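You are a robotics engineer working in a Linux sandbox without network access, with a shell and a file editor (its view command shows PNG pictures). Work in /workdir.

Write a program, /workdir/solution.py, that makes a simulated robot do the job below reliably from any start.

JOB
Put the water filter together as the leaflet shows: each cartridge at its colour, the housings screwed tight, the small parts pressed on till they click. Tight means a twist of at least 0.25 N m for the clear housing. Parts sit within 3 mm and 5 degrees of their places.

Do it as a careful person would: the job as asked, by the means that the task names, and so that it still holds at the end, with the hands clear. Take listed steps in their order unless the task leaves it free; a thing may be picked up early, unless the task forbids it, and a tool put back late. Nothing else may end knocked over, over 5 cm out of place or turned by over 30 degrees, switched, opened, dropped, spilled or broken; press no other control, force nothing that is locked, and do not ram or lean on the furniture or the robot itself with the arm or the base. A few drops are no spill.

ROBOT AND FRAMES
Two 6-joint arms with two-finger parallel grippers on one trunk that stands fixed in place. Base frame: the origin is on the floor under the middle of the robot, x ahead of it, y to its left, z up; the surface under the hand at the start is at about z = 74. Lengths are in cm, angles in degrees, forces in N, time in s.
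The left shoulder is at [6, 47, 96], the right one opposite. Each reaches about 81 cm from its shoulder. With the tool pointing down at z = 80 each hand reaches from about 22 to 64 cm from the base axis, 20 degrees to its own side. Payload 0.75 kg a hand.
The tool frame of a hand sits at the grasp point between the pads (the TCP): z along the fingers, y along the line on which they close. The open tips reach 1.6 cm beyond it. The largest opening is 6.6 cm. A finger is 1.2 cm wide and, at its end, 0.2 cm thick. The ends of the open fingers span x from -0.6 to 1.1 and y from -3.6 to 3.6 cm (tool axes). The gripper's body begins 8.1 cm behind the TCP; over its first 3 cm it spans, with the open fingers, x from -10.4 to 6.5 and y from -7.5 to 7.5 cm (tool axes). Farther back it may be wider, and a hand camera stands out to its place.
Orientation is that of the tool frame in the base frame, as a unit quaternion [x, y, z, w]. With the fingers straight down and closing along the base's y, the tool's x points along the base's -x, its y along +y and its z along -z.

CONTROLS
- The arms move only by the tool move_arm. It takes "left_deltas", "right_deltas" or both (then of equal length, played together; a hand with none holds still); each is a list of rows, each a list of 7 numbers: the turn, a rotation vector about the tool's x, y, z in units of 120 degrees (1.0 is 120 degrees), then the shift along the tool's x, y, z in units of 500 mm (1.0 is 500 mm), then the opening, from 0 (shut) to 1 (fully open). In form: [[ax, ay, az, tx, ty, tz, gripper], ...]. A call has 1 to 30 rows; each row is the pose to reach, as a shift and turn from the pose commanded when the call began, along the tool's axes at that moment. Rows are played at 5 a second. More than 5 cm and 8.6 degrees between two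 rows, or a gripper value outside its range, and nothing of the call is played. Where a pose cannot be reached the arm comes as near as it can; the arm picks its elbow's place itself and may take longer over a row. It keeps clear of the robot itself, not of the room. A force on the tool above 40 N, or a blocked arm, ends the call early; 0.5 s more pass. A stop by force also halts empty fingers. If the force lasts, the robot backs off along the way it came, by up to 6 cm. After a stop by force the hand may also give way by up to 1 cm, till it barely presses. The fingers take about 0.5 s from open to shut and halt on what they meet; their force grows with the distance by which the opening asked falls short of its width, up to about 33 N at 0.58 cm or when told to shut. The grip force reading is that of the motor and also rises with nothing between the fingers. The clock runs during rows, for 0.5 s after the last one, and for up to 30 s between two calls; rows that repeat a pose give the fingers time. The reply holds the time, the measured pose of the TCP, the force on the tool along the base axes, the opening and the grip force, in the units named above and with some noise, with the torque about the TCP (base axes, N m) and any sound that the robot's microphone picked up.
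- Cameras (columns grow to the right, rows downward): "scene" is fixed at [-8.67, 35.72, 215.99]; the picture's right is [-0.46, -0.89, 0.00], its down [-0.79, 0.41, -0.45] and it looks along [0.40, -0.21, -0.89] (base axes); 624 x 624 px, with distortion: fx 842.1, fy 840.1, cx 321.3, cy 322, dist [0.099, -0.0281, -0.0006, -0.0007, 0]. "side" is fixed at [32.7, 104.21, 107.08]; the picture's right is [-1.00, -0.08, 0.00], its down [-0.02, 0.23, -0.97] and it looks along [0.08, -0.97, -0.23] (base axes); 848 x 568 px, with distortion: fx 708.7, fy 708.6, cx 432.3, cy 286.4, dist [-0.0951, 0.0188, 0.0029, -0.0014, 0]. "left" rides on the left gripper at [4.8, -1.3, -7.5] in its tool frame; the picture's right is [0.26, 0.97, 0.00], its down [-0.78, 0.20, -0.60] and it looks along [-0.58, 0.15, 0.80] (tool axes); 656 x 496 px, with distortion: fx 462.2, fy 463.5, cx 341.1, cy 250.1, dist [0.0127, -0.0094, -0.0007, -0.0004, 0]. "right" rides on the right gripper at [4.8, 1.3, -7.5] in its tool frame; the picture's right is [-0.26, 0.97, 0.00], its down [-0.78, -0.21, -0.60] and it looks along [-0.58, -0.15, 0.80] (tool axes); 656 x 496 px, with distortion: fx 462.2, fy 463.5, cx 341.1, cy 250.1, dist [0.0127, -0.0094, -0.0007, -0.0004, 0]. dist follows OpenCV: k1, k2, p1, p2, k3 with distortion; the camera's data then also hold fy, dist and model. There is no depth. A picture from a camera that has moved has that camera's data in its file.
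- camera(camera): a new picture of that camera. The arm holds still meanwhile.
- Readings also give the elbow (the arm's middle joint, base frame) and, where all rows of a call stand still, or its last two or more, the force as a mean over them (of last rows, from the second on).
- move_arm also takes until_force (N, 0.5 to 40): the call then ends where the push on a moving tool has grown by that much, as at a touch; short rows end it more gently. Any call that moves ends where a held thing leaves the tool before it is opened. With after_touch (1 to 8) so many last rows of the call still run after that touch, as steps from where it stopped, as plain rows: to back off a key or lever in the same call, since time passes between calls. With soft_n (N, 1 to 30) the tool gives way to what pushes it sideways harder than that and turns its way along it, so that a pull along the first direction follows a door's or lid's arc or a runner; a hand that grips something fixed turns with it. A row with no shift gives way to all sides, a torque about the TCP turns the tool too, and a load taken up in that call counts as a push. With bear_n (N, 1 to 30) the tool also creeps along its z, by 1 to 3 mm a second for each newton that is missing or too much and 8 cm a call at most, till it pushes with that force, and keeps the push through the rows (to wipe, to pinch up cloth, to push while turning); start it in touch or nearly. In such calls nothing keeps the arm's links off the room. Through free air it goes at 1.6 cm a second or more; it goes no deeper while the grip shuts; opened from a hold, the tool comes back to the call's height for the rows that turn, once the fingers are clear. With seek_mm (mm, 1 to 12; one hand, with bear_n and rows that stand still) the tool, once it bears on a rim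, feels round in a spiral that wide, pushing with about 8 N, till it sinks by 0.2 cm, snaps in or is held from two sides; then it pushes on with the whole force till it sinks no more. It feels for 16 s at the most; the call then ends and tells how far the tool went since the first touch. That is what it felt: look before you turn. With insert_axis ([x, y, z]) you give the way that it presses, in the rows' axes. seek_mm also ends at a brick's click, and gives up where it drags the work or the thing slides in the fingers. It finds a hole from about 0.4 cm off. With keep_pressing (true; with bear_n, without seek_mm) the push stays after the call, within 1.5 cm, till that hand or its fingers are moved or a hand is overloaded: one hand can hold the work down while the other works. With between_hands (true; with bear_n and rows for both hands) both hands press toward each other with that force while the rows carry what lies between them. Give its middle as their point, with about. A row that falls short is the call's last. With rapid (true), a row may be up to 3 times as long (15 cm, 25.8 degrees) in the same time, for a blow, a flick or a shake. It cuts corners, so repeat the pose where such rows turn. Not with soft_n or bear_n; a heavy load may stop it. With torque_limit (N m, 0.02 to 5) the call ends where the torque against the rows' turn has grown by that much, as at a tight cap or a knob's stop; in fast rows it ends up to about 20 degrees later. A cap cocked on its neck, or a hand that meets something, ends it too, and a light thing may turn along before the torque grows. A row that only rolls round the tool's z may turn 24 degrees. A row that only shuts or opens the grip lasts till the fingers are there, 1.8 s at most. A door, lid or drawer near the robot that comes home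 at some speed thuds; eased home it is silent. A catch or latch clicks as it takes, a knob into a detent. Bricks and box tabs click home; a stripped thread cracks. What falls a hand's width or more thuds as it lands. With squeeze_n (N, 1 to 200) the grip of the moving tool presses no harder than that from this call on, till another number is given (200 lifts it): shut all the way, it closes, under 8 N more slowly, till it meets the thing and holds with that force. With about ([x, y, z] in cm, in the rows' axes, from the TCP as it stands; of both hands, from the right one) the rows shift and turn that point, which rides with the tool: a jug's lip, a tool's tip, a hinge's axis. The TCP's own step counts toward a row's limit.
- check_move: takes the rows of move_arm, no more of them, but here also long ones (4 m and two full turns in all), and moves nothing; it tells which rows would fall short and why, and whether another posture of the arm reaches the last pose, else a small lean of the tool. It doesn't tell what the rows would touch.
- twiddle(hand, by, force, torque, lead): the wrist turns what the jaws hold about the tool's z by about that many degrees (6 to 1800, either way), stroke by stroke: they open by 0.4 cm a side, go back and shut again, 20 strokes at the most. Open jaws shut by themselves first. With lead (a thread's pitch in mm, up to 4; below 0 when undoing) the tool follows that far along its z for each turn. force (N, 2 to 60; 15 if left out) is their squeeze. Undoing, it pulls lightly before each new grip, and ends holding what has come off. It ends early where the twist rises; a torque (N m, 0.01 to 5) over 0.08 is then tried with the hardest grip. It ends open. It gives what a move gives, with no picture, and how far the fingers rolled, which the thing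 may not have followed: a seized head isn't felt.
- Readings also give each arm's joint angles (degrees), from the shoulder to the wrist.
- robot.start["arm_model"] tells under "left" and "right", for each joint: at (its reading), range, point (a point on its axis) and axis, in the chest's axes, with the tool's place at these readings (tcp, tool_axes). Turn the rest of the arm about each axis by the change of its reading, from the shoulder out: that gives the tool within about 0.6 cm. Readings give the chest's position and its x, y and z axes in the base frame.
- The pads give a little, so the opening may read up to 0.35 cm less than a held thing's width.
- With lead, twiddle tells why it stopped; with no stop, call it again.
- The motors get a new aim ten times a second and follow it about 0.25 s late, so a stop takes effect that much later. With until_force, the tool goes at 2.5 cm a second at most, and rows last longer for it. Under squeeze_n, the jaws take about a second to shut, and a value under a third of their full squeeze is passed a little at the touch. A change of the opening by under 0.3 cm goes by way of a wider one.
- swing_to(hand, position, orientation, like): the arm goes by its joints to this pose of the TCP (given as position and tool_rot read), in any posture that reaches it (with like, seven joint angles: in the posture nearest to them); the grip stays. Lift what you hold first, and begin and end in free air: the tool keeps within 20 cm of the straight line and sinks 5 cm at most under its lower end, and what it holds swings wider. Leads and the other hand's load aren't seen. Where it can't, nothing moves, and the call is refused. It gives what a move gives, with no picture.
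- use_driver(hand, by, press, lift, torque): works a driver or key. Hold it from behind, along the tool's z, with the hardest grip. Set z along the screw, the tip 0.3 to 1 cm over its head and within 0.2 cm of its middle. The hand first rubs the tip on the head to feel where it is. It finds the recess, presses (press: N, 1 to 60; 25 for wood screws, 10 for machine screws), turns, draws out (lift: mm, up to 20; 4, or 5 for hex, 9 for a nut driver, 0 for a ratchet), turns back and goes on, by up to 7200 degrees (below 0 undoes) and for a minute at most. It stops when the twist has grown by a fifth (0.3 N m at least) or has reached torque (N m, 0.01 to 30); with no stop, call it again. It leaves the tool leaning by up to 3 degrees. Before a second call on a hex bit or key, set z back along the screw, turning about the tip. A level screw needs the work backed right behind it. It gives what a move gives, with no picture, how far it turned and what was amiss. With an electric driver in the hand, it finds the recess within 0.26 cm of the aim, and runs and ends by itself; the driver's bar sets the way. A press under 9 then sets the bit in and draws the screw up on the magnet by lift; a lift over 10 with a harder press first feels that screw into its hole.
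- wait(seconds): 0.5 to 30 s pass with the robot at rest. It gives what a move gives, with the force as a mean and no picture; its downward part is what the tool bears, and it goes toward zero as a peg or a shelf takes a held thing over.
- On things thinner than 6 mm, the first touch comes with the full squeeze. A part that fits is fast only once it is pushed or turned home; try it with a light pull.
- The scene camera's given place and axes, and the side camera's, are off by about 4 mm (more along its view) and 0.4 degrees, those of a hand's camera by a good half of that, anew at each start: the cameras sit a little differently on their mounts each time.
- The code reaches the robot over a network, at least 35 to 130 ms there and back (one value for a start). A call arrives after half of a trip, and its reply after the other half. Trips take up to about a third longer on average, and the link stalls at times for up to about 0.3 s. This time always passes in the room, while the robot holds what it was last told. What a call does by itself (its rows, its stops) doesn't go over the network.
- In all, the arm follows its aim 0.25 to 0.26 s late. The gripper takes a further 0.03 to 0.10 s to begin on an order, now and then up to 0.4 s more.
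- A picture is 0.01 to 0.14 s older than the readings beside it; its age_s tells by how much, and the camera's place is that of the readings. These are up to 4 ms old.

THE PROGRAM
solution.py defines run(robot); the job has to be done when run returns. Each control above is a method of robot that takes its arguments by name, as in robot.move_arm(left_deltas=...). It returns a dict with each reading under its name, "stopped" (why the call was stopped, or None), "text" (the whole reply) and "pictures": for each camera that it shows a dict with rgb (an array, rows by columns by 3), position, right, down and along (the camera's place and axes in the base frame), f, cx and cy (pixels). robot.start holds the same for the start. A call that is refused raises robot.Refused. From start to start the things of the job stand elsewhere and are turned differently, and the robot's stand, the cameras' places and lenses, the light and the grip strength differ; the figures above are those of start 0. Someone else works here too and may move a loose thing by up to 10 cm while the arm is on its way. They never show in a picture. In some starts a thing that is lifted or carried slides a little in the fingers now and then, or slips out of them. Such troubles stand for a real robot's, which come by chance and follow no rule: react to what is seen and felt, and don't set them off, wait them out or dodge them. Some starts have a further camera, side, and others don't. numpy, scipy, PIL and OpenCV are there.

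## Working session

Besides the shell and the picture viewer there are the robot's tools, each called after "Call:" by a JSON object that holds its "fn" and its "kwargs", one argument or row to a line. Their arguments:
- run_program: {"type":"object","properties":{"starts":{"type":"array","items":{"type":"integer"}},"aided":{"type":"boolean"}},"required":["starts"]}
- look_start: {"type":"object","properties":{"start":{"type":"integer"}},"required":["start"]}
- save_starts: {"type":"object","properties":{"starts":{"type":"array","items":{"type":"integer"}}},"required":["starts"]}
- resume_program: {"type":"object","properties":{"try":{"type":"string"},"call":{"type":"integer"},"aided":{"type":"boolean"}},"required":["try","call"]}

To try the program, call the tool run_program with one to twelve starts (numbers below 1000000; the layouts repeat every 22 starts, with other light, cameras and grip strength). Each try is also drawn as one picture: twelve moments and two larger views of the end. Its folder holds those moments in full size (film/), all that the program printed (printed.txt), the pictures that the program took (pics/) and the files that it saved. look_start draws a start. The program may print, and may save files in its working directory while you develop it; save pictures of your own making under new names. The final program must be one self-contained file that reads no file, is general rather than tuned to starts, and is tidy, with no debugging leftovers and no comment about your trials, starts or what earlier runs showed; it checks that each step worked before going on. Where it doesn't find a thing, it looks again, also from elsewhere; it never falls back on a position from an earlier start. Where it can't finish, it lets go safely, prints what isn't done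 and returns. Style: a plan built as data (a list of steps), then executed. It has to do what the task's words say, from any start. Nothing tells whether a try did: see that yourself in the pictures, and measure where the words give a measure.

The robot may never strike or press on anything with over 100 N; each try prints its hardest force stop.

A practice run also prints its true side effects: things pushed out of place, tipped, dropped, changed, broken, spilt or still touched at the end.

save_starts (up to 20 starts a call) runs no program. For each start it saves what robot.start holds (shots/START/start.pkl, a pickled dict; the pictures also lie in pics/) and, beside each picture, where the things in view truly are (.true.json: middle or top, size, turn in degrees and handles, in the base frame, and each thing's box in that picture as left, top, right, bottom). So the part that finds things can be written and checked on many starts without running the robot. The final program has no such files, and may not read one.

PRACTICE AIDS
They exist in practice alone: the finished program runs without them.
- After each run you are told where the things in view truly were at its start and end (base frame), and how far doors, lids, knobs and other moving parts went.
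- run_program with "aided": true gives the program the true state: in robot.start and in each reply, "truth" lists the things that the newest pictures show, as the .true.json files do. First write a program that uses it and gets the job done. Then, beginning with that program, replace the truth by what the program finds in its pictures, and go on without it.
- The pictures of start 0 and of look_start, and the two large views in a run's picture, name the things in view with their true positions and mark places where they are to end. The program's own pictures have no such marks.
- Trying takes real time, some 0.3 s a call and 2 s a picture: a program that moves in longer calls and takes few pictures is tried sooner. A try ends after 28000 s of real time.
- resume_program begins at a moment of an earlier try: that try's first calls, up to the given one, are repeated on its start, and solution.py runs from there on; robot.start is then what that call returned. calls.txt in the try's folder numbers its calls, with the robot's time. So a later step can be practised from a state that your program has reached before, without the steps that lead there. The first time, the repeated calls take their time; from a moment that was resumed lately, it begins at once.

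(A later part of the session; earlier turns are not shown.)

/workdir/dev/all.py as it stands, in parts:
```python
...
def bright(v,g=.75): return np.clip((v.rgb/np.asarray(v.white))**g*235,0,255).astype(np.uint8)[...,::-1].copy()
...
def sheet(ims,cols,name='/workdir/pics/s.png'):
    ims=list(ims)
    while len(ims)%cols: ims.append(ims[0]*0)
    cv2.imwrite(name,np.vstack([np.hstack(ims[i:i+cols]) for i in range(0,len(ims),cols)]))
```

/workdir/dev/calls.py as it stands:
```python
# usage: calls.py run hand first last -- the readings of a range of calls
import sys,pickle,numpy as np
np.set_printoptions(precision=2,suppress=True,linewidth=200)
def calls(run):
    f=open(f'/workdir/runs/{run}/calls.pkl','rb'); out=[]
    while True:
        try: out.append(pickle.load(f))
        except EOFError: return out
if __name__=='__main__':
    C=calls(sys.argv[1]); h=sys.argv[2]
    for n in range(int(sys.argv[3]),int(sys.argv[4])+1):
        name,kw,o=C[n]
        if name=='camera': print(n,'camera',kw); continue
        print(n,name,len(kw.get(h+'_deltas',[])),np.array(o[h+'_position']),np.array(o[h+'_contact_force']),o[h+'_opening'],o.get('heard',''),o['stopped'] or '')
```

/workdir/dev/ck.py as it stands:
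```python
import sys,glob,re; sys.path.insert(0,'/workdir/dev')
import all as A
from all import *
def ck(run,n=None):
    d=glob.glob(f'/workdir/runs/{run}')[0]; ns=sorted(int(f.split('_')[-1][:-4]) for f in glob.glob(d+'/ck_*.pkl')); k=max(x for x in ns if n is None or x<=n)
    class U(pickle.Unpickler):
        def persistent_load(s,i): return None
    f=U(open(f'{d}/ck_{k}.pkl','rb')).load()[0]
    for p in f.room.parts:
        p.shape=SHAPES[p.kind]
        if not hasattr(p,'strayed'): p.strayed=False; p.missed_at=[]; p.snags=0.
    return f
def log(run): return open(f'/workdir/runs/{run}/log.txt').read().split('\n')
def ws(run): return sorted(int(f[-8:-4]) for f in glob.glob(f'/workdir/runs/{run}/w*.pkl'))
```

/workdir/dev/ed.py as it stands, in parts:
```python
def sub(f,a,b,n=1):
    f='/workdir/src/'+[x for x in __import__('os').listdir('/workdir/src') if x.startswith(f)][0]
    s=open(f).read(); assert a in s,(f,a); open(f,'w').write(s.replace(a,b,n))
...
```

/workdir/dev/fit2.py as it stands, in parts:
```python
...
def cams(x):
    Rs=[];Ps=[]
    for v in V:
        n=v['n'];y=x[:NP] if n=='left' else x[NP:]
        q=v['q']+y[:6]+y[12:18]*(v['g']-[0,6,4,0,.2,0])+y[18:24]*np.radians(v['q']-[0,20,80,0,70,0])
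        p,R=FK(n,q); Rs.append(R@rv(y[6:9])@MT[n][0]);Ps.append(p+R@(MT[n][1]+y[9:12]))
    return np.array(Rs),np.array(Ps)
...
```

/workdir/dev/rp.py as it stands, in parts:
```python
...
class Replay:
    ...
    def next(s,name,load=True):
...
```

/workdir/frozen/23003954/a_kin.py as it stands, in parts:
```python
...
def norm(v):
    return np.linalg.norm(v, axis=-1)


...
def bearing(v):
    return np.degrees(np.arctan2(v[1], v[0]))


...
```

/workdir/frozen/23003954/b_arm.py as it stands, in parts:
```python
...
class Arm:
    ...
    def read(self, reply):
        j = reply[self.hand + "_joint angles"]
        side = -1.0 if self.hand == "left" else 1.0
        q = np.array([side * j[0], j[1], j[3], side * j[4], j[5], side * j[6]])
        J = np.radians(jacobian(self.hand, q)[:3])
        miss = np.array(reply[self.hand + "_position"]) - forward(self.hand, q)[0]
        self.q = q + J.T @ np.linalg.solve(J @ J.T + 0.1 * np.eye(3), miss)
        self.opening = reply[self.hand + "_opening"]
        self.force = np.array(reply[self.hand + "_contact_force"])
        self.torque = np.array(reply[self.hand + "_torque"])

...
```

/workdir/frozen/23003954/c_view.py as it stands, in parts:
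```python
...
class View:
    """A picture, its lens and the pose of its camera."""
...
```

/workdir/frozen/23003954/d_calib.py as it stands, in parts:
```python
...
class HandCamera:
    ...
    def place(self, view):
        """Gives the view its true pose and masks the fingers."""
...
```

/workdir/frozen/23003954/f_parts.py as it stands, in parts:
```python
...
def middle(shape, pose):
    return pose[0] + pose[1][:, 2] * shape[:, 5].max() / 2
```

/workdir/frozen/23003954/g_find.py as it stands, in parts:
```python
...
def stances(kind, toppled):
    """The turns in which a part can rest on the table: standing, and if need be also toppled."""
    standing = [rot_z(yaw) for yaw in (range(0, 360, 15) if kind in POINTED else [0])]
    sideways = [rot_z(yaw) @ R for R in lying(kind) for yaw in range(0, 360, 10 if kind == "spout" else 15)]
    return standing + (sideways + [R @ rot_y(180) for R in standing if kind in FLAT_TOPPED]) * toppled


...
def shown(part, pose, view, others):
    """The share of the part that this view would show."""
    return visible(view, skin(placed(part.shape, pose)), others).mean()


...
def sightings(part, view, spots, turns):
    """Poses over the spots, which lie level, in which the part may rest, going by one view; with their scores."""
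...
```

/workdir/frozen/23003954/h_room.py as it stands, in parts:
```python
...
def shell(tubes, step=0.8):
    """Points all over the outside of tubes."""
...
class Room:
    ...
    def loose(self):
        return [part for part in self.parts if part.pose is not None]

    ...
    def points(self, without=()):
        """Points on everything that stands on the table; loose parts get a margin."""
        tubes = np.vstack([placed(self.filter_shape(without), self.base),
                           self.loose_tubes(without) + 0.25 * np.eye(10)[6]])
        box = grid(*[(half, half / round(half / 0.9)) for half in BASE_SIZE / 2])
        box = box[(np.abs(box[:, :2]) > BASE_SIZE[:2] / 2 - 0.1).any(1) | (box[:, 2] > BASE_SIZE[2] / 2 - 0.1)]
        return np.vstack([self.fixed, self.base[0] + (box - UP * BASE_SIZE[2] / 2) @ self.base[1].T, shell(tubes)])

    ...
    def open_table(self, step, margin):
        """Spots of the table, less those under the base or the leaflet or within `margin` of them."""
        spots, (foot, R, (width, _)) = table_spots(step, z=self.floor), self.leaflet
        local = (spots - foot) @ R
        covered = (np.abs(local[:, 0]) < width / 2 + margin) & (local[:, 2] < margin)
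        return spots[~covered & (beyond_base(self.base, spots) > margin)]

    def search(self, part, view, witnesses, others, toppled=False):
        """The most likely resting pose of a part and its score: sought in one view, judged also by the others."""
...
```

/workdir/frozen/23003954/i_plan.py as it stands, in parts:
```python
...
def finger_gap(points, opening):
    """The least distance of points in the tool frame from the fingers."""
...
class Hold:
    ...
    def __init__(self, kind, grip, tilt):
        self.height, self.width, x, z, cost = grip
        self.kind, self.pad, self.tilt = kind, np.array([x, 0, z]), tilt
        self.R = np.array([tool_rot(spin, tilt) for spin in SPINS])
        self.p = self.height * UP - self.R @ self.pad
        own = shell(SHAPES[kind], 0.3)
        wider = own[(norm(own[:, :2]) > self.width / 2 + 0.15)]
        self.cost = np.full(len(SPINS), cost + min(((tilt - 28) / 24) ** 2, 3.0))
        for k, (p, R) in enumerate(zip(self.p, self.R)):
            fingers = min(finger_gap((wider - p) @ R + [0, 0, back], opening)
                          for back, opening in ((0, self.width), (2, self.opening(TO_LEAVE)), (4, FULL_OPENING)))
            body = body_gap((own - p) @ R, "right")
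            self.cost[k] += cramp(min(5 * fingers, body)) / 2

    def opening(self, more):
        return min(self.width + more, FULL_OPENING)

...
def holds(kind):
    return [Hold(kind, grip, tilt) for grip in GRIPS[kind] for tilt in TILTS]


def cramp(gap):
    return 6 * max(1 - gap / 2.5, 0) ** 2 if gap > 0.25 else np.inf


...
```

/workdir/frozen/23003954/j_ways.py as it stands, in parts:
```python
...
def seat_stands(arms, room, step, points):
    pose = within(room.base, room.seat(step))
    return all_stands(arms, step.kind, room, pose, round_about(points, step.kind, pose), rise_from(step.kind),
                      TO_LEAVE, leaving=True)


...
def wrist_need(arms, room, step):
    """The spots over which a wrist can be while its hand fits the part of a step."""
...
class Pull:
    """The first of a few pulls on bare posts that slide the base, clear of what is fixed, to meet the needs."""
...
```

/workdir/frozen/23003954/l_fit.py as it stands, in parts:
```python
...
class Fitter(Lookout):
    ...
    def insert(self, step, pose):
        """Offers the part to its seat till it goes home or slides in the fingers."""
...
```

View /workdir/pics/s.png

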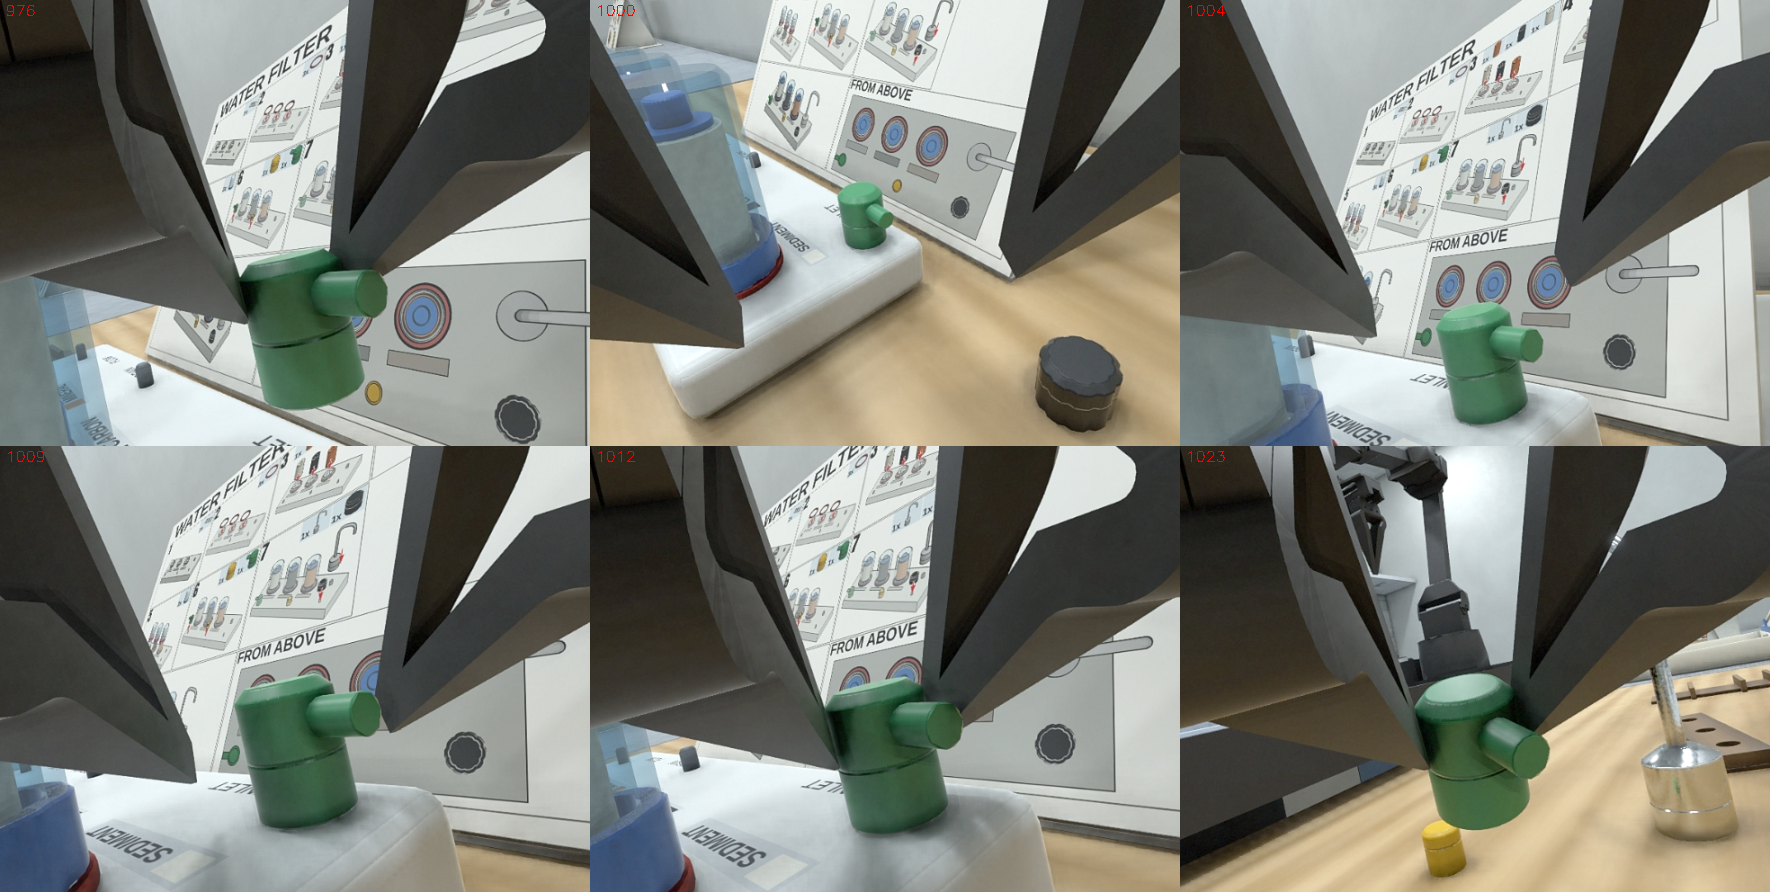

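```bash
cd /workdir && cat > /tmp/t.py <<'E'
from ck import *
np.set_printoptions(precision=1,suppress=True,linewidth=250)
own=shell(SHAPES['elbow'],0.3); wider=own[norm(own[:,:2])>1.17+0.15]
print(SPINS[:19])
for h in holds('elbow'):
    if h.tilt in (18,26,34,41,48,55,61,72):
        print(h.height,h.tilt,h.cost[:19])
        print('    shut ',np.array([finger_gap((wider-p)@R,h.width) for p,R in zip(h.p,h.R)][:19]).round(2).tolist())
        print('    leave',np.array([min(finger_gap((wider-p)@R+[0,0,b],h.opening(TO_LEAVE)) for b in (0,.5,1,1.5,2,3)) for p,R in zip(h.p,h.R)][:19]).round(2).tolist())
E
dev/py /tmp/t.py; grep -h 'pick green elbow.*True' runs/03[0-5]_*/log.txt | awk '{print $(NF-4),$(NF-3),$(NF-2)}' | sort | uniq -c | sort -rn | head -30
```

```text
[  0  10  20  30  40  50  60  70  80  90 100 110 120 130 140 150 160 170 180]
1.8 18 [0.2 0.2 0.2 0.5 2.3 inf inf inf inf inf inf inf inf inf inf 1.1 0.2 0.2 0.2]
    shut  [1.06, 0.82, 0.58, 0.33, 0.08, -0.06, -0.25, -0.31, -0.33, -0.33, -0.34, -0.38, -0.34, -0.21, -0.04, 0.22, 0.47, 0.71, 0.95]
    leave [1.56, 1.32, 1.07, 0.83, 0.55, 0.22, -0.01, -0.29, -0.31, -0.28, -0.38, -0.38, -0.18, 0.04, 0.39, 0.72, 1.01, 1.25, 1.5]
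1.8 26 [0.  0.  0.  0.2 1.8 inf inf inf inf inf inf inf inf inf inf 1.4 0.1 0.  0. ]
    shut  [1.07, 0.85, 0.61, 0.36, 0.12, -0.07, -0.18, -0.3, -0.34, -0.33, -0.32, -0.4, -0.37, -0.3, -0.08, 0.16, 0.42, 0.69, 0.92]
    leave [1.57, 1.32, 1.08, 0.84, 0.56, 0.26, 0.01, -0.27, -0.31, -0.28, -0.39, -0.38, -0.31, -0.03, 0.28, 0.63, 0.97, 1.21, 1.45]
1.8 34 [0.1 0.1 0.1 0.3 1.7 inf inf inf inf inf inf inf inf inf inf inf 0.3 0.1 0.1]
    shut  [1.06, 0.84, 0.61, 0.37, 0.13, -0.08, -0.15, -0.24, -0.34, -0.33, -0.32, -0.41, -0.43, -0.38, -0.17, 0.05, 0.36, 0.67, 0.91]
    leave [1.55, 1.32, 1.07, 0.84, 0.57, 0.27, -0.0, -0.24, -0.3, -0.28, -0.39, -0.37, -0.37, -0.14, 0.15, 0.52, 0.91, 1.17, 1.4]
1.8 41 [0.3 0.3 0.3 0.6 2.  inf inf inf inf inf inf inf inf inf inf inf 0.9 0.3 0.3]
    shut  [1.03, 0.81, 0.58, 0.35, 0.12, -0.07, -0.14, -0.21, -0.31, -0.33, -0.32, -0.41, -0.45, -0.41, -0.25, -0.03, 0.28, 0.65, 0.92]
    leave [1.53, 1.3, 1.06, 0.82, 0.55, 0.26, -0.01, -0.21, -0.29, -0.28, -0.39, -0.37, -0.36, -0.19, 0.07, 0.43, 0.83, 1.13, 1.37]
1.8 48 [0.7 0.7 0.7 1.1 2.7 inf inf inf inf inf inf inf inf inf inf inf 1.8 0.7 0.7]
    shut  [0.98, 0.76, 0.54, 0.32, 0.1, -0.08, -0.15, -0.18, -0.29, -0.33, -0.32, -0.41, -0.46, -0.43, -0.4, -0.12, 0.2, 0.61, 0.93]
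    leave [1.5, 1.27, 1.03, 0.78, 0.53, 0.23, -0.02, -0.19, -0.3, -0.28, -0.39, -0.37, -0.37, -0.24, 0.02, 0.36, 0.74, 1.1, 1.35]
1.8 55 [1.3 1.3 1.3 1.9 3.6 inf inf inf inf inf inf inf inf inf inf inf 2.3 1.3 1.3]
    shut  [0.94, 0.71, 0.48, 0.27, 0.06, -0.08, -0.16, -0.17, -0.24, -0.33, -0.33, -0.4, -0.49, -0.47, -0.48, -0.16, 0.2, 0.6, 0.93]
    leave [1.47, 1.24, 1.0, 0.74, 0.46, 0.18, -0.02, -0.16, -0.3, -0.28, -0.39, -0.38, -0.37, -0.24, -0.06, 0.27, 0.65, 1.04, 1.35]
1.8 61 [1.9 1.9 1.9 2.8 inf inf inf inf inf inf inf inf inf inf inf inf 2.9 1.9 1.9]
    shut  [0.92, 0.69, 0.45, 0.23, 0.02, -0.09, -0.16, -0.17, -0.22, -0.33, -0.31, -0.39, -0.5, -0.48, -0.47, -0.16, 0.21, 0.61, 0.94]
    leave [1.45, 1.22, 0.99, 0.72, 0.43, 0.14, -0.03, -0.14, -0.28, -0.28, -0.39, -0.38, -0.37, -0.25, -0.06, 0.26, 0.59, 0.96, 1.35]
1.8 72 [3.  3.  3.  4.  inf inf inf inf inf inf inf inf inf inf inf inf 3.9 3.  3. ]
    shut  [0.91, 0.67, 0.44, 0.21, 0.01, -0.09, -0.17, -0.18, -0.18, -0.33, -0.29, -0.36, -0.5, -0.49, -0.48, -0.15, 0.22, 0.62, 0.94]
    leave [1.44, 1.19, 0.95, 0.69, 0.42, 0.11, -0.04, -0.1, -0.24, -0.28, -0.37, -0.38, -0.36, -0.24, -0.06, 0.27, 0.56, 0.94, 1.34]
2.3 18 [1.2 1.2 1.2 1.7 3.4 inf inf inf inf inf inf inf inf inf 2.  1.2 1.2 1.2 1.2]
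    shut  [0.99, 0.76, 0.53, 0.3, 0.07, -0.12, -0.16, -0.2, -0.19, -0.17, -0.18, -0.18, -0.17, 0.01, 0.23, 0.45, 0.68, 0.9, 1.12]
    leave [1.5, 1.25, 1.0, 0.77, 0.48, 0.2, -0.06, -0.13, -0.16, -0.18, -0.24, -0.16, 0.06, 0.36, 0.63, 0.89, 1.13, 1.37, 1.62]
2.3 26 [1.  1.  1.  1.6 3.4 inf inf inf inf inf inf inf inf inf 2.3 1.1 1.  1.  1. ]
    shut  [0.98, 0.75, 0.51, 0.27, 0.05, -0.1, -0.17, -0.2, -0.19, -0.16, -0.19, -0.2, -0.17, -0.0, 0.17, 0.39, 0.61, 0.84, 1.06]
    leave [1.49, 1.24, 0.99, 0.75, 0.47, 0.17, -0.05, -0.13, -0.14, -0.19, -0.25, -0.21, 0.02, 0.3, 0.59, 0.86, 1.1, 1.34, 1.58]
2.3 34 [1.1 1.1 1.1 1.6 3.  inf inf inf inf inf inf inf inf inf 2.8 1.4 1.1 1.1 1.1]
    shut  [0.98, 0.75, 0.52, 0.29, 0.1, -0.1, -0.17, -0.2, -0.19, -0.16, -0.24, -0.24, -0.2, -0.05, 0.12, 0.32, 0.54, 0.77, 1.0]
    leave [1.49, 1.24, 1.0, 0.76, 0.48, 0.21, -0.04, -0.13, -0.13, -0.19, -0.25, -0.23, -0.02, 0.22, 0.51, 0.8, 1.07, 1.3, 1.54]
2.3 41 [1.3 1.3 1.3 1.7 3.4 inf inf inf inf inf inf inf inf inf inf 1.9 1.3 1.3 1.3]
    shut  [1.0, 0.78, 0.55, 0.32, 0.08, -0.08, -0.16, -0.19, -0.2, -0.16, -0.25, -0.24, -0.22, -0.1, 0.04, 0.27, 0.49, 0.72, 0.96]
    leave [1.5, 1.26, 1.01, 0.78, 0.52, 0.22, -0.04, -0.13, -0.13, -0.19, -0.24, -0.24, -0.11, 0.11, 0.4, 0.73, 1.03, 1.27, 1.5]
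2.3 48 [1.7 1.7 1.7 2.  3.2 inf inf inf inf inf inf inf inf inf inf 3.  1.7 1.7 1.7]
    shut  [1.02, 0.81, 0.58, 0.35, 0.14, -0.02, -0.15, -0.18, -0.2, -0.17, -0.26, -0.24, -0.24, -0.18, -0.01, 0.18, 0.44, 0.68, 0.92]
    leave [1.52, 1.28, 1.04, 0.82, 0.54, 0.26, 0.0, -0.13, -0.13, -0.19, -0.24, -0.29, -0.16, 0.02, 0.27, 0.6, 0.96, 1.23, 1.46]
2.3 55 [2.3 2.3 2.3 2.4 3.3 inf inf inf inf inf inf inf inf inf inf 4.6 2.5 2.3 2.3]
    shut  [1.06, 0.84, 0.62, 0.4, 0.21, 0.03, -0.13, -0.17, -0.2, -0.17, -0.27, -0.25, -0.31, -0.23, -0.12, 0.06, 0.35, 0.65, 0.9]
    leave [1.54, 1.32, 1.08, 0.85, 0.58, 0.32, 0.06, -0.13, -0.12, -0.2, -0.24, -0.32, -0.25, -0.1, 0.15, 0.49, 0.85, 1.18, 1.42]
2.3 61 [2.9 2.9 2.9 2.9 3.6 5.1 inf inf inf inf inf inf inf inf inf inf 3.6 2.9 2.9]
    shut  [1.1, 0.88, 0.67, 0.46, 0.26, 0.08, -0.12, -0.17, -0.2, -0.16, -0.27, -0.27, -0.31, -0.35, -0.22, -0.05, 0.25, 0.61, 0.88]
    leave [1.57, 1.35, 1.11, 0.87, 0.62, 0.36, 0.1, -0.13, -0.12, -0.21, -0.24, -0.32, -0.31, -0.13, 0.08, 0.41, 0.78, 1.15, 1.39]
2.3 72 [4.  4.  4.  4.  4.3 5.6 inf inf inf inf inf inf inf inf inf inf 5.3 4.  4. ]
    shut  [1.18, 0.97, 0.76, 0.55, 0.34, 0.14, -0.08, -0.17, -0.19, -0.16, -0.27, -0.34, -0.38, -0.43, -0.43, -0.19, 0.18, 0.58, 0.89]
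    leave [1.63, 1.4, 1.15, 0.91, 0.68, 0.41, 0.16, -0.13, -0.12, -0.21, -0.25, -0.33, -0.33, -0.21, -0.01, 0.28, 0.63, 1.02, 1.36]
     19 2.30 55 150
     10 1.80 26 190
      8 2.30 48 150
      7 1.80 26 200
      5 1.80 34 330
      5 1.80 26 180
      2 2.30 55 160
      2 2.30 48 160
      2 1.80 41 330
      2 1.80 34 320
      2 1.80 18 200
      1 2.30 41 330
      1 2.30 41 160
      1 1.80 41 190
      1 1.80 34 200
      1 1.80 34 170
      1 1.80 18 190
```

```bash
cd /workdir && cp -r src keep/src_034 && cat dev/ed.py && python - <<'E'
import sys; sys.path.insert(0,'dev')
from ed import *
sub('i_plan',"""            self.cost[k] += cramp(min(5 * fingers, body)) / 2
""","""            self.cost[k] += cramp(min(5 * (fingers - 0.2 * (kind == "elbow")), body)) / 2
""")
E
cat > /tmp/t.py <<'E'
from ck import *
import multiprocessing as mp
def one(run):
    L=[l for l in log(run) if l.startswith('== checkpoint')]
    n=[int(l.split()[2]) for l in L if "'elbow'" in l][0]
    f=ck(run,n); room=f.room; step=Step("elbow","green",POSTS["elbow"],180)
    S=seat_stands(f.arms,room,step,room.points(room.loose()))+[h.cost for h in holds('elbow')]
    i,j,k=np.unravel_index(S.argmin(),S.shape); h=holds('elbow')[j]
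    p=Pull(f.arms,room,[wrist_need(f.arms,room,step)])
    out=f'{run} base {room.base[0].round(1)} {bearing(room.base[1][:,0]):.0f} cost {S.min():.1f} {f.arms[i].hand} {h.height} {h.tilt} {SPINS[k]} missed {p.missed:.1f} pull {(p.length*p.way).round(1)} {p.post} {p.arm.hand} {p.hold.tilt}'
    if p.length:
        room.base=p.bases[-1]
        S=seat_stands(f.arms,room,step,room.points(room.loose()))+[h.cost for h in holds('elbow')]
        i,j,k=np.unravel_index(S.argmin(),S.shape); h=holds('elbow')[j]
        out+=f' -> {S.min():.1f} {h.height} {h.tilt} {SPINS[k]}'
    return out
runs=[d.split('/')[-1] for d in sorted(glob.glob('/workdir/runs/035_*')) if '200' not in d]+[d.split('/')[-1] for d in sorted(glob.glob('/workdir/runs/033_*'))]
with mp.Pool(8) as P:
    for r in P.imap(one,runs): print(r)
E
dev/py /tmp/t.py
```

```text
def sub(f,a,b,n=1):
    f='/workdir/src/'+[x for x in __import__('os').listdir('/workdir/src') if x.startswith(f)][0]
    s=open(f).read(); assert a in s,(f,a); open(f,'w').write(s.replace(a,b,n))
def between(f,a,b,new):
    f='/workdir/src/'+[x for x in __import__('os').listdir('/workdir/src') if x.startswith(f)][0]
    s=open(f).read(); i=s.index(a); j=s.index(b,i) if b else len(s); open(f,'w').write(s[:i]+new+s[j:])
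035_start156 base [60.4  8.7 77.7] 93 cost inf left 1.8 0 0 missed 0.0 pull [ 3.1 -2.6  0. ] (13.5, -4.0) left 34 -> 2.8 2.3 48 160
035_start157 base [59.9 11.  77.4] 89 cost 7.4 right 2.3 61 160 missed 0.0 pull [ 1.5 -1.3  0. ] (13.5, -4.0) left 34 -> 3.1 2.3 48 160
035_start159 base [61.7 11.5 78. ] 92 cost inf left 1.8 0 0 missed 0.0 pull [-4.  0.  0.] (-15.0, -4.6) right 61 -> 3.0 2.3 48 160
035_start178 base [60.3  8.6 77.8] 93 cost inf left 1.8 0 0 missed 0.0 pull [ 2.3 -1.9  0. ] (13.5, -4.0) left 34 -> 3.9 2.3 48 160
035_start179 base [60.  10.6 77.5] 90 cost inf left 1.8 0 0 missed 0.0 pull [-2.  0.  0.] (-15.0, -4.6) right 55 -> 2.8 2.3 48 160
035_start181 base [61.3 11.9 78. ] 90 cost inf left 1.8 0 0 missed 0.0 pull [-4.  0.  0.] (-15.0, -4.6) right 61 -> 2.6 1.8 55 170
035_start201 base [59.7 10.7 77.6] 89 cost 5.3 right 2.3 55 160 missed 0.0 pull [ 1.9 -0.7  0. ] (13.5, -4.0) left 34 -> 3.1 2.3 48 160
035_start203 base [61.7 11.6 78.1] 91 cost inf left 1.8 0 0 missed 0.0 pull [-4.  0.  0.] (-15.0, -4.6) right 61 -> 2.9 2.3 48 160
035_start222 base [60.1  8.6 77.7] 92 cost inf left 1.8 0 0 missed 0.0 pull [-2.  0.  0.] (-15.0, -4.6) right 55 -> 2.8 2.3 48 160
033_start134 base [60.4  8.6 77.7] 92 cost inf left 1.8 0 0 missed 0.0 pull [-1.9 -0.7  0. ] (-15.0, -4.6) right 55 -> 3.0 2.3 48 160
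033_start135 base [59.7 10.6 77.5] 89 cost 5.9 right 2.3 55 160 missed 0.0 pull [-2.  0.  0.] (-15.0, -4.6) right 55 -> 2.7 2.3 48 160
033_start136 base [56.9  8.4 77.6] -90 cost 0.1 left 1.8 26 190 missed 0.0 pull [0. 0. 0.] (-15.0, -4.6) left 26
033_start137 base [61.8 11.7 78.1] 92 cost inf left 1.8 0 0 missed 0.0 pull [-3.8 -1.4  0. ] (13.5, -4.0) left 26 -> inf 1.8 0 0
033_start141 base [ 59.9 -14.5  77.2] -86 cost 0.4 left 1.8 34 190 missed 0.0 pull [0. 0. 0.] (-15.0, -4.6) left 34
033_start143 base [63.4 17.5 78. ] -97 cost 0.1 left 1.8 26 190 missed 0.0 pull [0. 0. 0.] (-15.0, -4.6) left 26
033_start144 base [60.2  9.1 78. ] -97 cost 0.1 left 1.8 26 190 missed 0.0 pull [0. 0. 0.] (-15.0, -4.6) left 26
033_start148 base [57.6 -8.9 77.7] -91 cost 0.1 left 1.8 26 190 missed 0.0 pull [0. 0. 0.] (-15.0, -4.6) left 26
033_start150 base [ 56.  -13.6  77.6] -90 cost 0.2 left 1.8 26 190 missed 0.0 pull [0. 0. 0.] (-15.0, -4.6) left 26
033_start151 base [58.7  9.6 77.7] -91 cost 0.1 left 1.8 26 190 missed 0.0 pull [0. 0. 0.] (-15.0, -4.6) left 26
```

```bash
cd /workdir && sed -n 1,110p src/d_calib.py; ls dev; cat dev/all.py
```

```text
# ---------------------------------------------------------------- hand cameras and calibration

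# Cuts through a finger in the tool frame: z, from x, to x, and its inner and outer face beyond half the opening.
FINGER = np.array([[1.64, -0.19, 0.79, 0.0, 0.27], [-2.0, -1.44, 1.56, 0.34, 1.73],
                   [-3.6, -2.0, 2.1, 0.45, 2.4], [-4.8, -2.4, 2.8, 0.45, 2.9], [-8.1, -2.4, 2.8, 0.45, 3.0]])


def finger_corners(opening, side):
    """Corners of one finger in the tool frame, indexed by cut, edge (-x, +x) and face (inner, outer)."""
    return np.array([[[(x, side * (opening / 2 + y), cut[0]) for y in cut[3:]] for x in cut[1:3]] for cut in FINGER])


def moved_by(pose, x):
    """A pose shifted by x[:3] and turned by x[3:], both along its parent's axes."""
    return pose[0] + x[:3], rot_vec(x[3:6]) @ pose[1]


class HandCamera:
    """The camera on one gripper: where it is said to sit in the tool frame, and where it truly does."""

    def __init__(self, arm):
        self.arm = arm
        self.said = self.mount = self.white = None

    def snap(self):
        view = View(self.arm.robot.camera(camera=self.arm.hand)["pictures"][self.arm.hand])
        view.opening, view.q, view.as_read = self.arm.opening, self.arm.q, (view.p, view.R)
        return view

    def look(self):
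        view = self.snap()
        self.read_joints(view)
        self.place(view)
        return view

    def read_joints(self, view):
        """The joint readings at the moment of the picture."""
        R = view.as_read[1] @ self.said[1].T
        q = inverse(self.arm.hand, view.as_read[0] - R @ self.said[0], R)
        if np.abs(q - view.q).max() < 3:
            view.q = q

    def place(self, view):
        """Gives the view its true pose and masks the fingers."""
        p, R = view.tool = forward(self.arm.hand, view.q + self.arm.offset)
        view.p, view.R, view.white = p + R @ self.mount[0], R @ self.mount[1], self.white
        hidden = np.zeros(view.clear.shape, np.uint8)
        for side in (-1, 1):
            for front, back in itertools.pairwise(finger_corners(view.opening, side)):
                pixels = view.project(p + np.linspace(front, back, 5).reshape(-1, 3) @ R.T)
                cv2.fillConvexPoly(hidden, cv2.convexHull(pixels.round().astype(np.int32)), 1)
        view.clear = 1 - cv2.dilate(hidden, np.ones((7, 7), np.uint8)).astype(np.float32)

    def find_fingers(self, views):
        """Finds the mount from the outline of the open fingers, which stands still while the room changes."""
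        tools = [forward(self.arm.hand, view.q) for view in views]
        self.said = (np.mean([R.T @ (v.as_read[0] - p) for v, (p, R) in zip(views, tools)], 0),
                     Rotation.from_matrix([R.T @ v.as_read[1] for v, (_, R) in zip(views, tools)]).mean().as_matrix())
        view = copy.copy(views[0])
        self.white = view.white
        image = (np.mean([v.rgb for v in views], 0) / view.white).astype(np.float32)
        points, tangents = [], []
        for side in (-1, 1):
            c = finger_corners(view.opening, side)
            for a, b, low, high in ((c[0, 0, 0], c[0, 1, 0], 0.2, 0.8), (c[0, 0, 0], c[1, 0, 0], 0.06, 0.9),
                                    (c[0, 1, 1], c[1, 1, 1], 0.08, 0.7)):
                points += [a + (b - a) * t for t in np.linspace(low, high, 12)]
                tangents += [b - a] * 12
        points, tangents, x = np.array(points), np.array(tangents), np.zeros(6)

        def pixels_at(x):
            view.p, view.R = moved_by(self.said, x)
            return view.project(points)

        for reach in (30, 16, 8, 4, 2):
            pixels_at(x)
            pixels, across = view.normals(points, tangents)
            found, weights = view.edges(pixels, across, reach, cv2.GaussianBlur(image, (0, 0), 1) * 0.5, False)
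            x, information = refine(lambda x: ((pixels_at(x) - pixels) * across).sum(1) - found, weights * 0.5,
                                    x, np.zeros(6), np.repeat([0.2, 0.25], 3), reach / 2)
        self.mount = moved_by(self.said, x)
        return information


def track_features(views):
    """Spots seen in several views: for each sighting its view, its spot and its ray's slopes."""
    sift, slopes, looks = cv2.SIFT_create(1200, contrastThreshold=0.02), [], []
    for view in views:
        grey = cv2.cvtColor(view.rgb, cv2.COLOR_RGB2GRAY)
        grey = np.clip(grey * (230 / np.percentile(grey, 98)), 0, 255).astype(np.uint8)
        spots, look = sift.detectAndCompute(grey, cv2.erode(view.clear, np.ones((15, 15))).astype(np.uint8))
        slopes.append(view.slopes([s.pt for s in spots]) if spots else np.zeros((0, 2)))
        looks.append(np.sqrt(look / look.sum(1, keepdims=True)) if spots else np.zeros((0, 128)))
    first = np.r_[0, np.cumsum([len(s) for s in slopes])]
    links = []
    for i, j in itertools.combinations([k for k, s in enumerate(slopes) if len(s) > 20], 2):
        gap = 2 - 2 * looks[i] @ looks[j].T
        nearest = np.partition(gap, 1, axis=1)
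        a = np.flatnonzero(nearest[:, 0] < 0.55 * nearest[:, 1])
        b = gap[a].argmin(1)
        if len(a) >= 20:
            agree = cv2.findEssentialMat(slopes[i][a], slopes[j][b], np.eye(3), cv2.RANSAC, 0.999, 0.002)[1]
            links += list(np.c_[first[i] + a, first[j] + b][agree.ravel() > 0])
    graph = coo_matrix((np.ones(len(links)), np.array(links).T), shape=(first[-1],) * 2)
    spot = connected_components(graph, directed=False)[1]
    seen_by = np.repeat(np.arange(len(views)), np.diff(first))
    count = np.bincount(spot)
    keep = ((count >= 3) & (count == np.bincount(np.unique(np.c_[spot, seen_by], axis=0)[:, 0])))[spot]
__pycache__
all.py
ba.py
basefit.py
build.py
cal.py
cal3.pkl
calls.py
ck.py
colours.py
crop.py
ed.py
ends.py
exp.py
fd.py
fingers.pkl
fingers.py
fingers2.py
fit.py
fit2.py
geo.py
geomfit.py
grip.py
hook.py
ins.py
kin.py
lag.py
launch.sh
lay.py
live.py
mv.py
partfit.py
path.py
pl.py
plot.py
pu.py
py
rp.py
s3.py
sh.py
sheet.py
stats.py
sv.py
t.py
wv.py
# development only: loads the source parts into this module
import glob as _g, pickle, time, sys, json, types, os
_SRC=os.environ.get('SRC','/workdir/src')
def note(*a): pass
def shot(*a): pass
for _f in sorted(_g.glob(_SRC+'/*.py')): exec(compile(open(_f).read(),_f,'exec'))
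np.set_printoptions(precision=2,suppress=True,linewidth=220)
def bright(v,g=.75): return np.clip((v.rgb/np.asarray(v.white))**g*235,0,255).astype(np.uint8)[...,::-1].copy()
def loadw(run,n):
    d=pickle.load(open(_g.glob(f'/workdir/runs/{run}*/w{n:04d}.pkl')[0],'rb')); v=View.__new__(View); v.__dict__.update(d); v.rgb=cv2.imdecode(d['png'],1)
    hid=np.zeros(v.rgb.shape[:2],np.uint8); p,R=v.tool
    for side in (-1,1):
        for a,b in itertools.pairwise(finger_corners(v.opening,side)): cv2.fillConvexPoly(hid,cv2.convexHull(v.project(p+np.linspace(a,b,5).reshape(-1,3)@R.T).round().astype(np.int32)),1)
    v.clear=1-cv2.dilate(hid,np.ones((7,7),np.uint8)).astype(np.float32); return v
def over(v,Ts,text=''):
    im=bright(v)
    for T in Ts:
        for p in v.project(outline(v,T,np.vstack(Ts),6)[0]): cv2.circle(im,tuple((p*8).round().astype(int)),8,(255,0,255),-1,cv2.LINE_AA,3)
    im=im[::-1,::-1].copy(); cv2.putText(im,text,(5,20),0,.6,(0,255,255),2); return im
def sheet(ims,cols,name='/workdir/pics/s.png'):
    ims=list(ims)
    while len(ims)%cols: ims.append(ims[0]*0)
    cv2.imwrite(name,np.vstack([np.hstack(ims[i:i+cols]) for i in range(0,len(ims),cols)]))
```

```bash
cd /workdir && cat > dev/views.py <<'E'
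# views of any camera call of a dev run
from ck import *
from calls import calls
def loader(run,f):
    C=calls(run); cams=[n for n,c in enumerate(C) if c[0]=='camera']
    fs=sorted([x for x in glob.glob(f'/workdir/runs/{run}/pics/*.png') if not os.path.basename(x).startswith('000')],key=lambda x:int(os.path.basename(x).split('_')[0]))
    assert len(fs)==len(cams),(len(fs),len(cams))
    def view(n):
        name=C[n][1]['camera']; pic=dict(C[n][2]['pictures'][name]); pic['rgb']=cv2.imread(fs[cams.index(n)])[...,::-1].copy()
        v=View(pic)
        if name=='scene': v.p,v.white=v.p+f.scene_shift,f.scene_white; return v
        arm=f.arms[HANDS.index(name)]; arm.read(next(C[k][2] for k in range(n,0,-1) if name+'_joint angles' in C[k][2]))
        v.opening,v.q,v.as_read=arm.opening,arm.q,(v.p,v.R); f.cameras[arm].place(v); return v
    return view,[(n,C[n][1]['camera']) for n in cams]
E
cat > /tmp/t.py <<'E'
from views import *
run='035_start200'; f=ck(run,1063); view,cams=loader(run,f)
print([c for c in cams if 780<c[0]<961]); print([c for c in cams if c[0]<46 and c[1]=='scene'])
part=[p for p in f.room.parts if p.kind=='housing' and not p.seat][0]; part.pose=None; part.missed_at=[]
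V=[view(n) for n,c in cams if 933<n<=960]
for v in V:
    t=time.time(); s,pose=f.room.search(part,v,[o for o in V if o is not v],NOTHING,True)
    print(round(s,2),pose and (pose[0],pose[1][:,2]),round(time.time()-t,1))
v=V[4]
spots=f.room.open_table(0.35,0.5)
for s,pose in sorted(sightings(part,v,spots,stances('housing',True)),key=lambda x:-x[0])[:8]: print(s,pose[0],pose[1][:,2],middle(part.shape,pose),[round(shown(part,pose,o,NOTHING),2) for o in V])
cl=f.room.fixed[f.room.fixed[:,2]>f.room.floor+3]; print(cKDTree(cl[:,:2]).query([32.8,-64]))
E
dev/py /tmp/t.py
```

```text
[(781, 'left'), (788, 'scene'), (791, 'right'), (793, 'right'), (798, 'scene'), (800, 'right'), (802, 'right'), (807, 'scene'), (809, 'right'), (811, 'right'), (816, 'scene'), (818, 'right'), (820, 'right'), (825, 'scene'), (827, 'right'), (829, 'right'), (834, 'scene'), (836, 'right'), (838, 'right'), (843, 'scene'), (845, 'right'), (847, 'right'), (852, 'scene'), (854, 'right'), (856, 'right'), (861, 'scene'), (863, 'right'), (865, 'right'), (870, 'scene'), (872, 'left'), (874, 'left'), (876, 'left'), (878, 'left'), (880, 'left'), (882, 'left'), (884, 'left'), (886, 'left'), (891, 'right'), (893, 'right'), (895, 'right'), (897, 'right'), (899, 'right'), (901, 'right'), (903, 'right'), (905, 'right'), (909, 'left'), (911, 'left'), (913, 'left'), (915, 'left'), (917, 'left'), (919, 'left'), (921, 'left'), (923, 'left'), (925, 'left'), (927, 'left'), (929, 'left'), (931, 'left'), (936, 'right'), (938, 'right'), (940, 'right'), (942, 'right'), (944, 'right'), (946, 'right'), (948, 'right'), (950, 'right'), (952, 'right'), (954, 'right'), (956, 'right'), (958, 'right')]
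[(3, 'scene'), (44, 'scene')]
0.0 None 0.3
0.0 None 0.4
0.11 (array([ 37.55, -64.  ,  76.9 ]), array([-1.,  0.,  0.])) 1.7
0.39 (array([ 53.52, -61.1 ,  76.9 ]), array([-0., -1.,  0.])) 4.6
0.47 (array([ 53.68, -64.55,  76.9 ]), array([-0., -1.,  0.])) 4.7
0.15 (array([ 29.9 , -64.7 ,  74.03]), array([0., 0., 1.])) 1.0
0.0 None 0.5
0.49 (array([ 53.53, -65.42,  76.9 ]), array([-0., -1.,  0.])) 4.1
0.28 (array([ 50.64, -79.03,  76.9 ]), array([0.26, 0.97, 0.  ])) 5.4
0.15 (array([ 60.67, -54.52,  76.9 ]), array([-1.,  0.,  0.])) 2.6
0.15 (array([64.58, 11.12, 80.62]), array([-0.71, -0.71,  0.  ])) 3.1
0.0 None 0.4
0.48140031982617765 [ 37.55 -63.65  76.9 ] [-1.  0.  0.] [ 32.7  -63.65  76.9 ] [np.float64(0.0), np.float64(0.0), np.float64(0.37), np.float64(0.41), np.float64(1.0), np.float64(0.41), np.float64(0.0), np.float64(0.07), np.float64(0.02), np.float64(0.0), np.float64(0.0), np.float64(0.0)]
0.472524210020218 [ 53.35 -64.05  76.9 ] [-0. -1.  0.] [ 53.35 -68.9   76.9 ] [np.float64(0.0), np.float64(0.0), np.float64(0.0), np.float64(0.81), np.float64(1.0), np.float64(0.0), np.float64(0.03), np.float64(1.0), np.float64(0.33), np.float64(0.0), np.float64(0.0), np.float64(0.0)]
0.4674430057219258 [ 61.   -72.05  76.9 ] [-1.  0.  0.] [ 56.15 -72.05  76.9 ] [np.float64(0.0), np.float64(0.0), np.float64(0.0), np.float64(0.77), np.float64(1.0), np.float64(0.0), np.float64(0.01), np.float64(1.0), np.float64(0.25), np.float64(0.0), np.float64(0.0), np.float64(0.0)]
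0.46294225356099333 [ 53.35 -50.75  76.9 ] [-0. -1.  0.] [ 53.35 -55.6   76.9 ] [np.float64(0.0), np.float64(0.0), np.float64(0.0), np.float64(1.0), np.float64(0.72), np.float64(0.0), np.float64(0.0), np.float64(0.51), np.float64(0.99), np.float64(0.39), np.float64(0.0), np.float64(0.0)]
0.46020776281585984 [ 53.35 -65.45  76.9 ] [-0. -1.  0.] [ 53.35 -70.3   76.9 ] [np.float64(0.0), np.float64(0.0), np.float64(0.0), np.float64(0.68), np.float64(1.0), np.float64(0.0), np.float64(0.02), np.float64(1.0), np.float64(0.39), np.float64(0.0), np.float64(0.0), np.float64(0.0)]
0.44557296541535774 [ 53.35 -53.9   76.9 ] [-0. -1.  0.] [ 53.35 -58.75  76.9 ] [np.float64(0.0), np.float64(0.0), np.float64(0.0), np.float64(1.0), np.float64(1.0), np.float64(0.0), np.float64(0.0), np.float64(0.55), np.float64(0.69), np.float64(0.1), np.float64(0.0), np.float64(0.0)]
0.4329297249676967 [ 53.35 -66.75  76.9 ] [0. 1. 0.] [ 53.35 -61.9   76.9 ] [np.float64(0.0), np.float64(0.0), np.float64(0.0), np.float64(1.0), np.float64(1.0), np.float64(0.0), np.float64(0.0), np.float64(0.65), np.float64(0.57), np.float64(0.0), np.float64(0.0), np.float64(0.0)]
0.36087008445951974 [ 60.65 -72.05  76.9 ] [-1.  0.  0.] [ 55.8  -72.05  76.9 ] [np.float64(0.0), np.float64(0.0), np.float64(0.0), np.float64(0.75), np.float64(1.0), np.float64(0.0), np.float64(0.04), np.float64(1.0), np.float64(0.28), np.float64(0.0), np.float64(0.0), np.float64(0.0)]
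(9.254188241007423, 3876)
```

```bash
cd /workdir && cat > /tmp/t.py <<'E'
from views import *
ims=[]
for run in ['035_start200','035_start178','035_start159','035_start201','033_start141','033_start148']:
    f=ck(run); view,cams=loader(run,f); sc=[n for n,c in cams if c=='scene']
    a=view(sc[1]); b=view(788 if '200' in run else sc[-3])
    d=norm(cv2.GaussianBlur(np.log((a.tones+0.1)/(b.tones+0.1)),(0,0),1.0))
    print(run,np.percentile(d,[50,75,90]),np.median(np.log((a.tones+0.1)/(b.tones+0.1)),(0,1)))
    im=bright(b); im[d>0.15]=(im[d>0.15]*0.5+[0,0,127]).astype(np.uint8); ims.append(im)
sheet([cv2.resize(i,(600,600)) for i in ims],3)
E
dev/py /tmp/t.py
```

```text
035_start200 [0.01 0.02 0.08] [-0. -0. -0.]
035_start178 [0.01 0.02 0.11] [-0. -0. -0.]
035_start159 [0.01 0.1  0.48] [0. 0. 0.]
035_start201 [0.03 0.17 0.7 ] [0. 0. 0.]
033_start141 [0.02 0.11 0.69] [0. 0. 0.]
033_start148 [0.01 0.06 0.22] [-0. -0. -0.]
```

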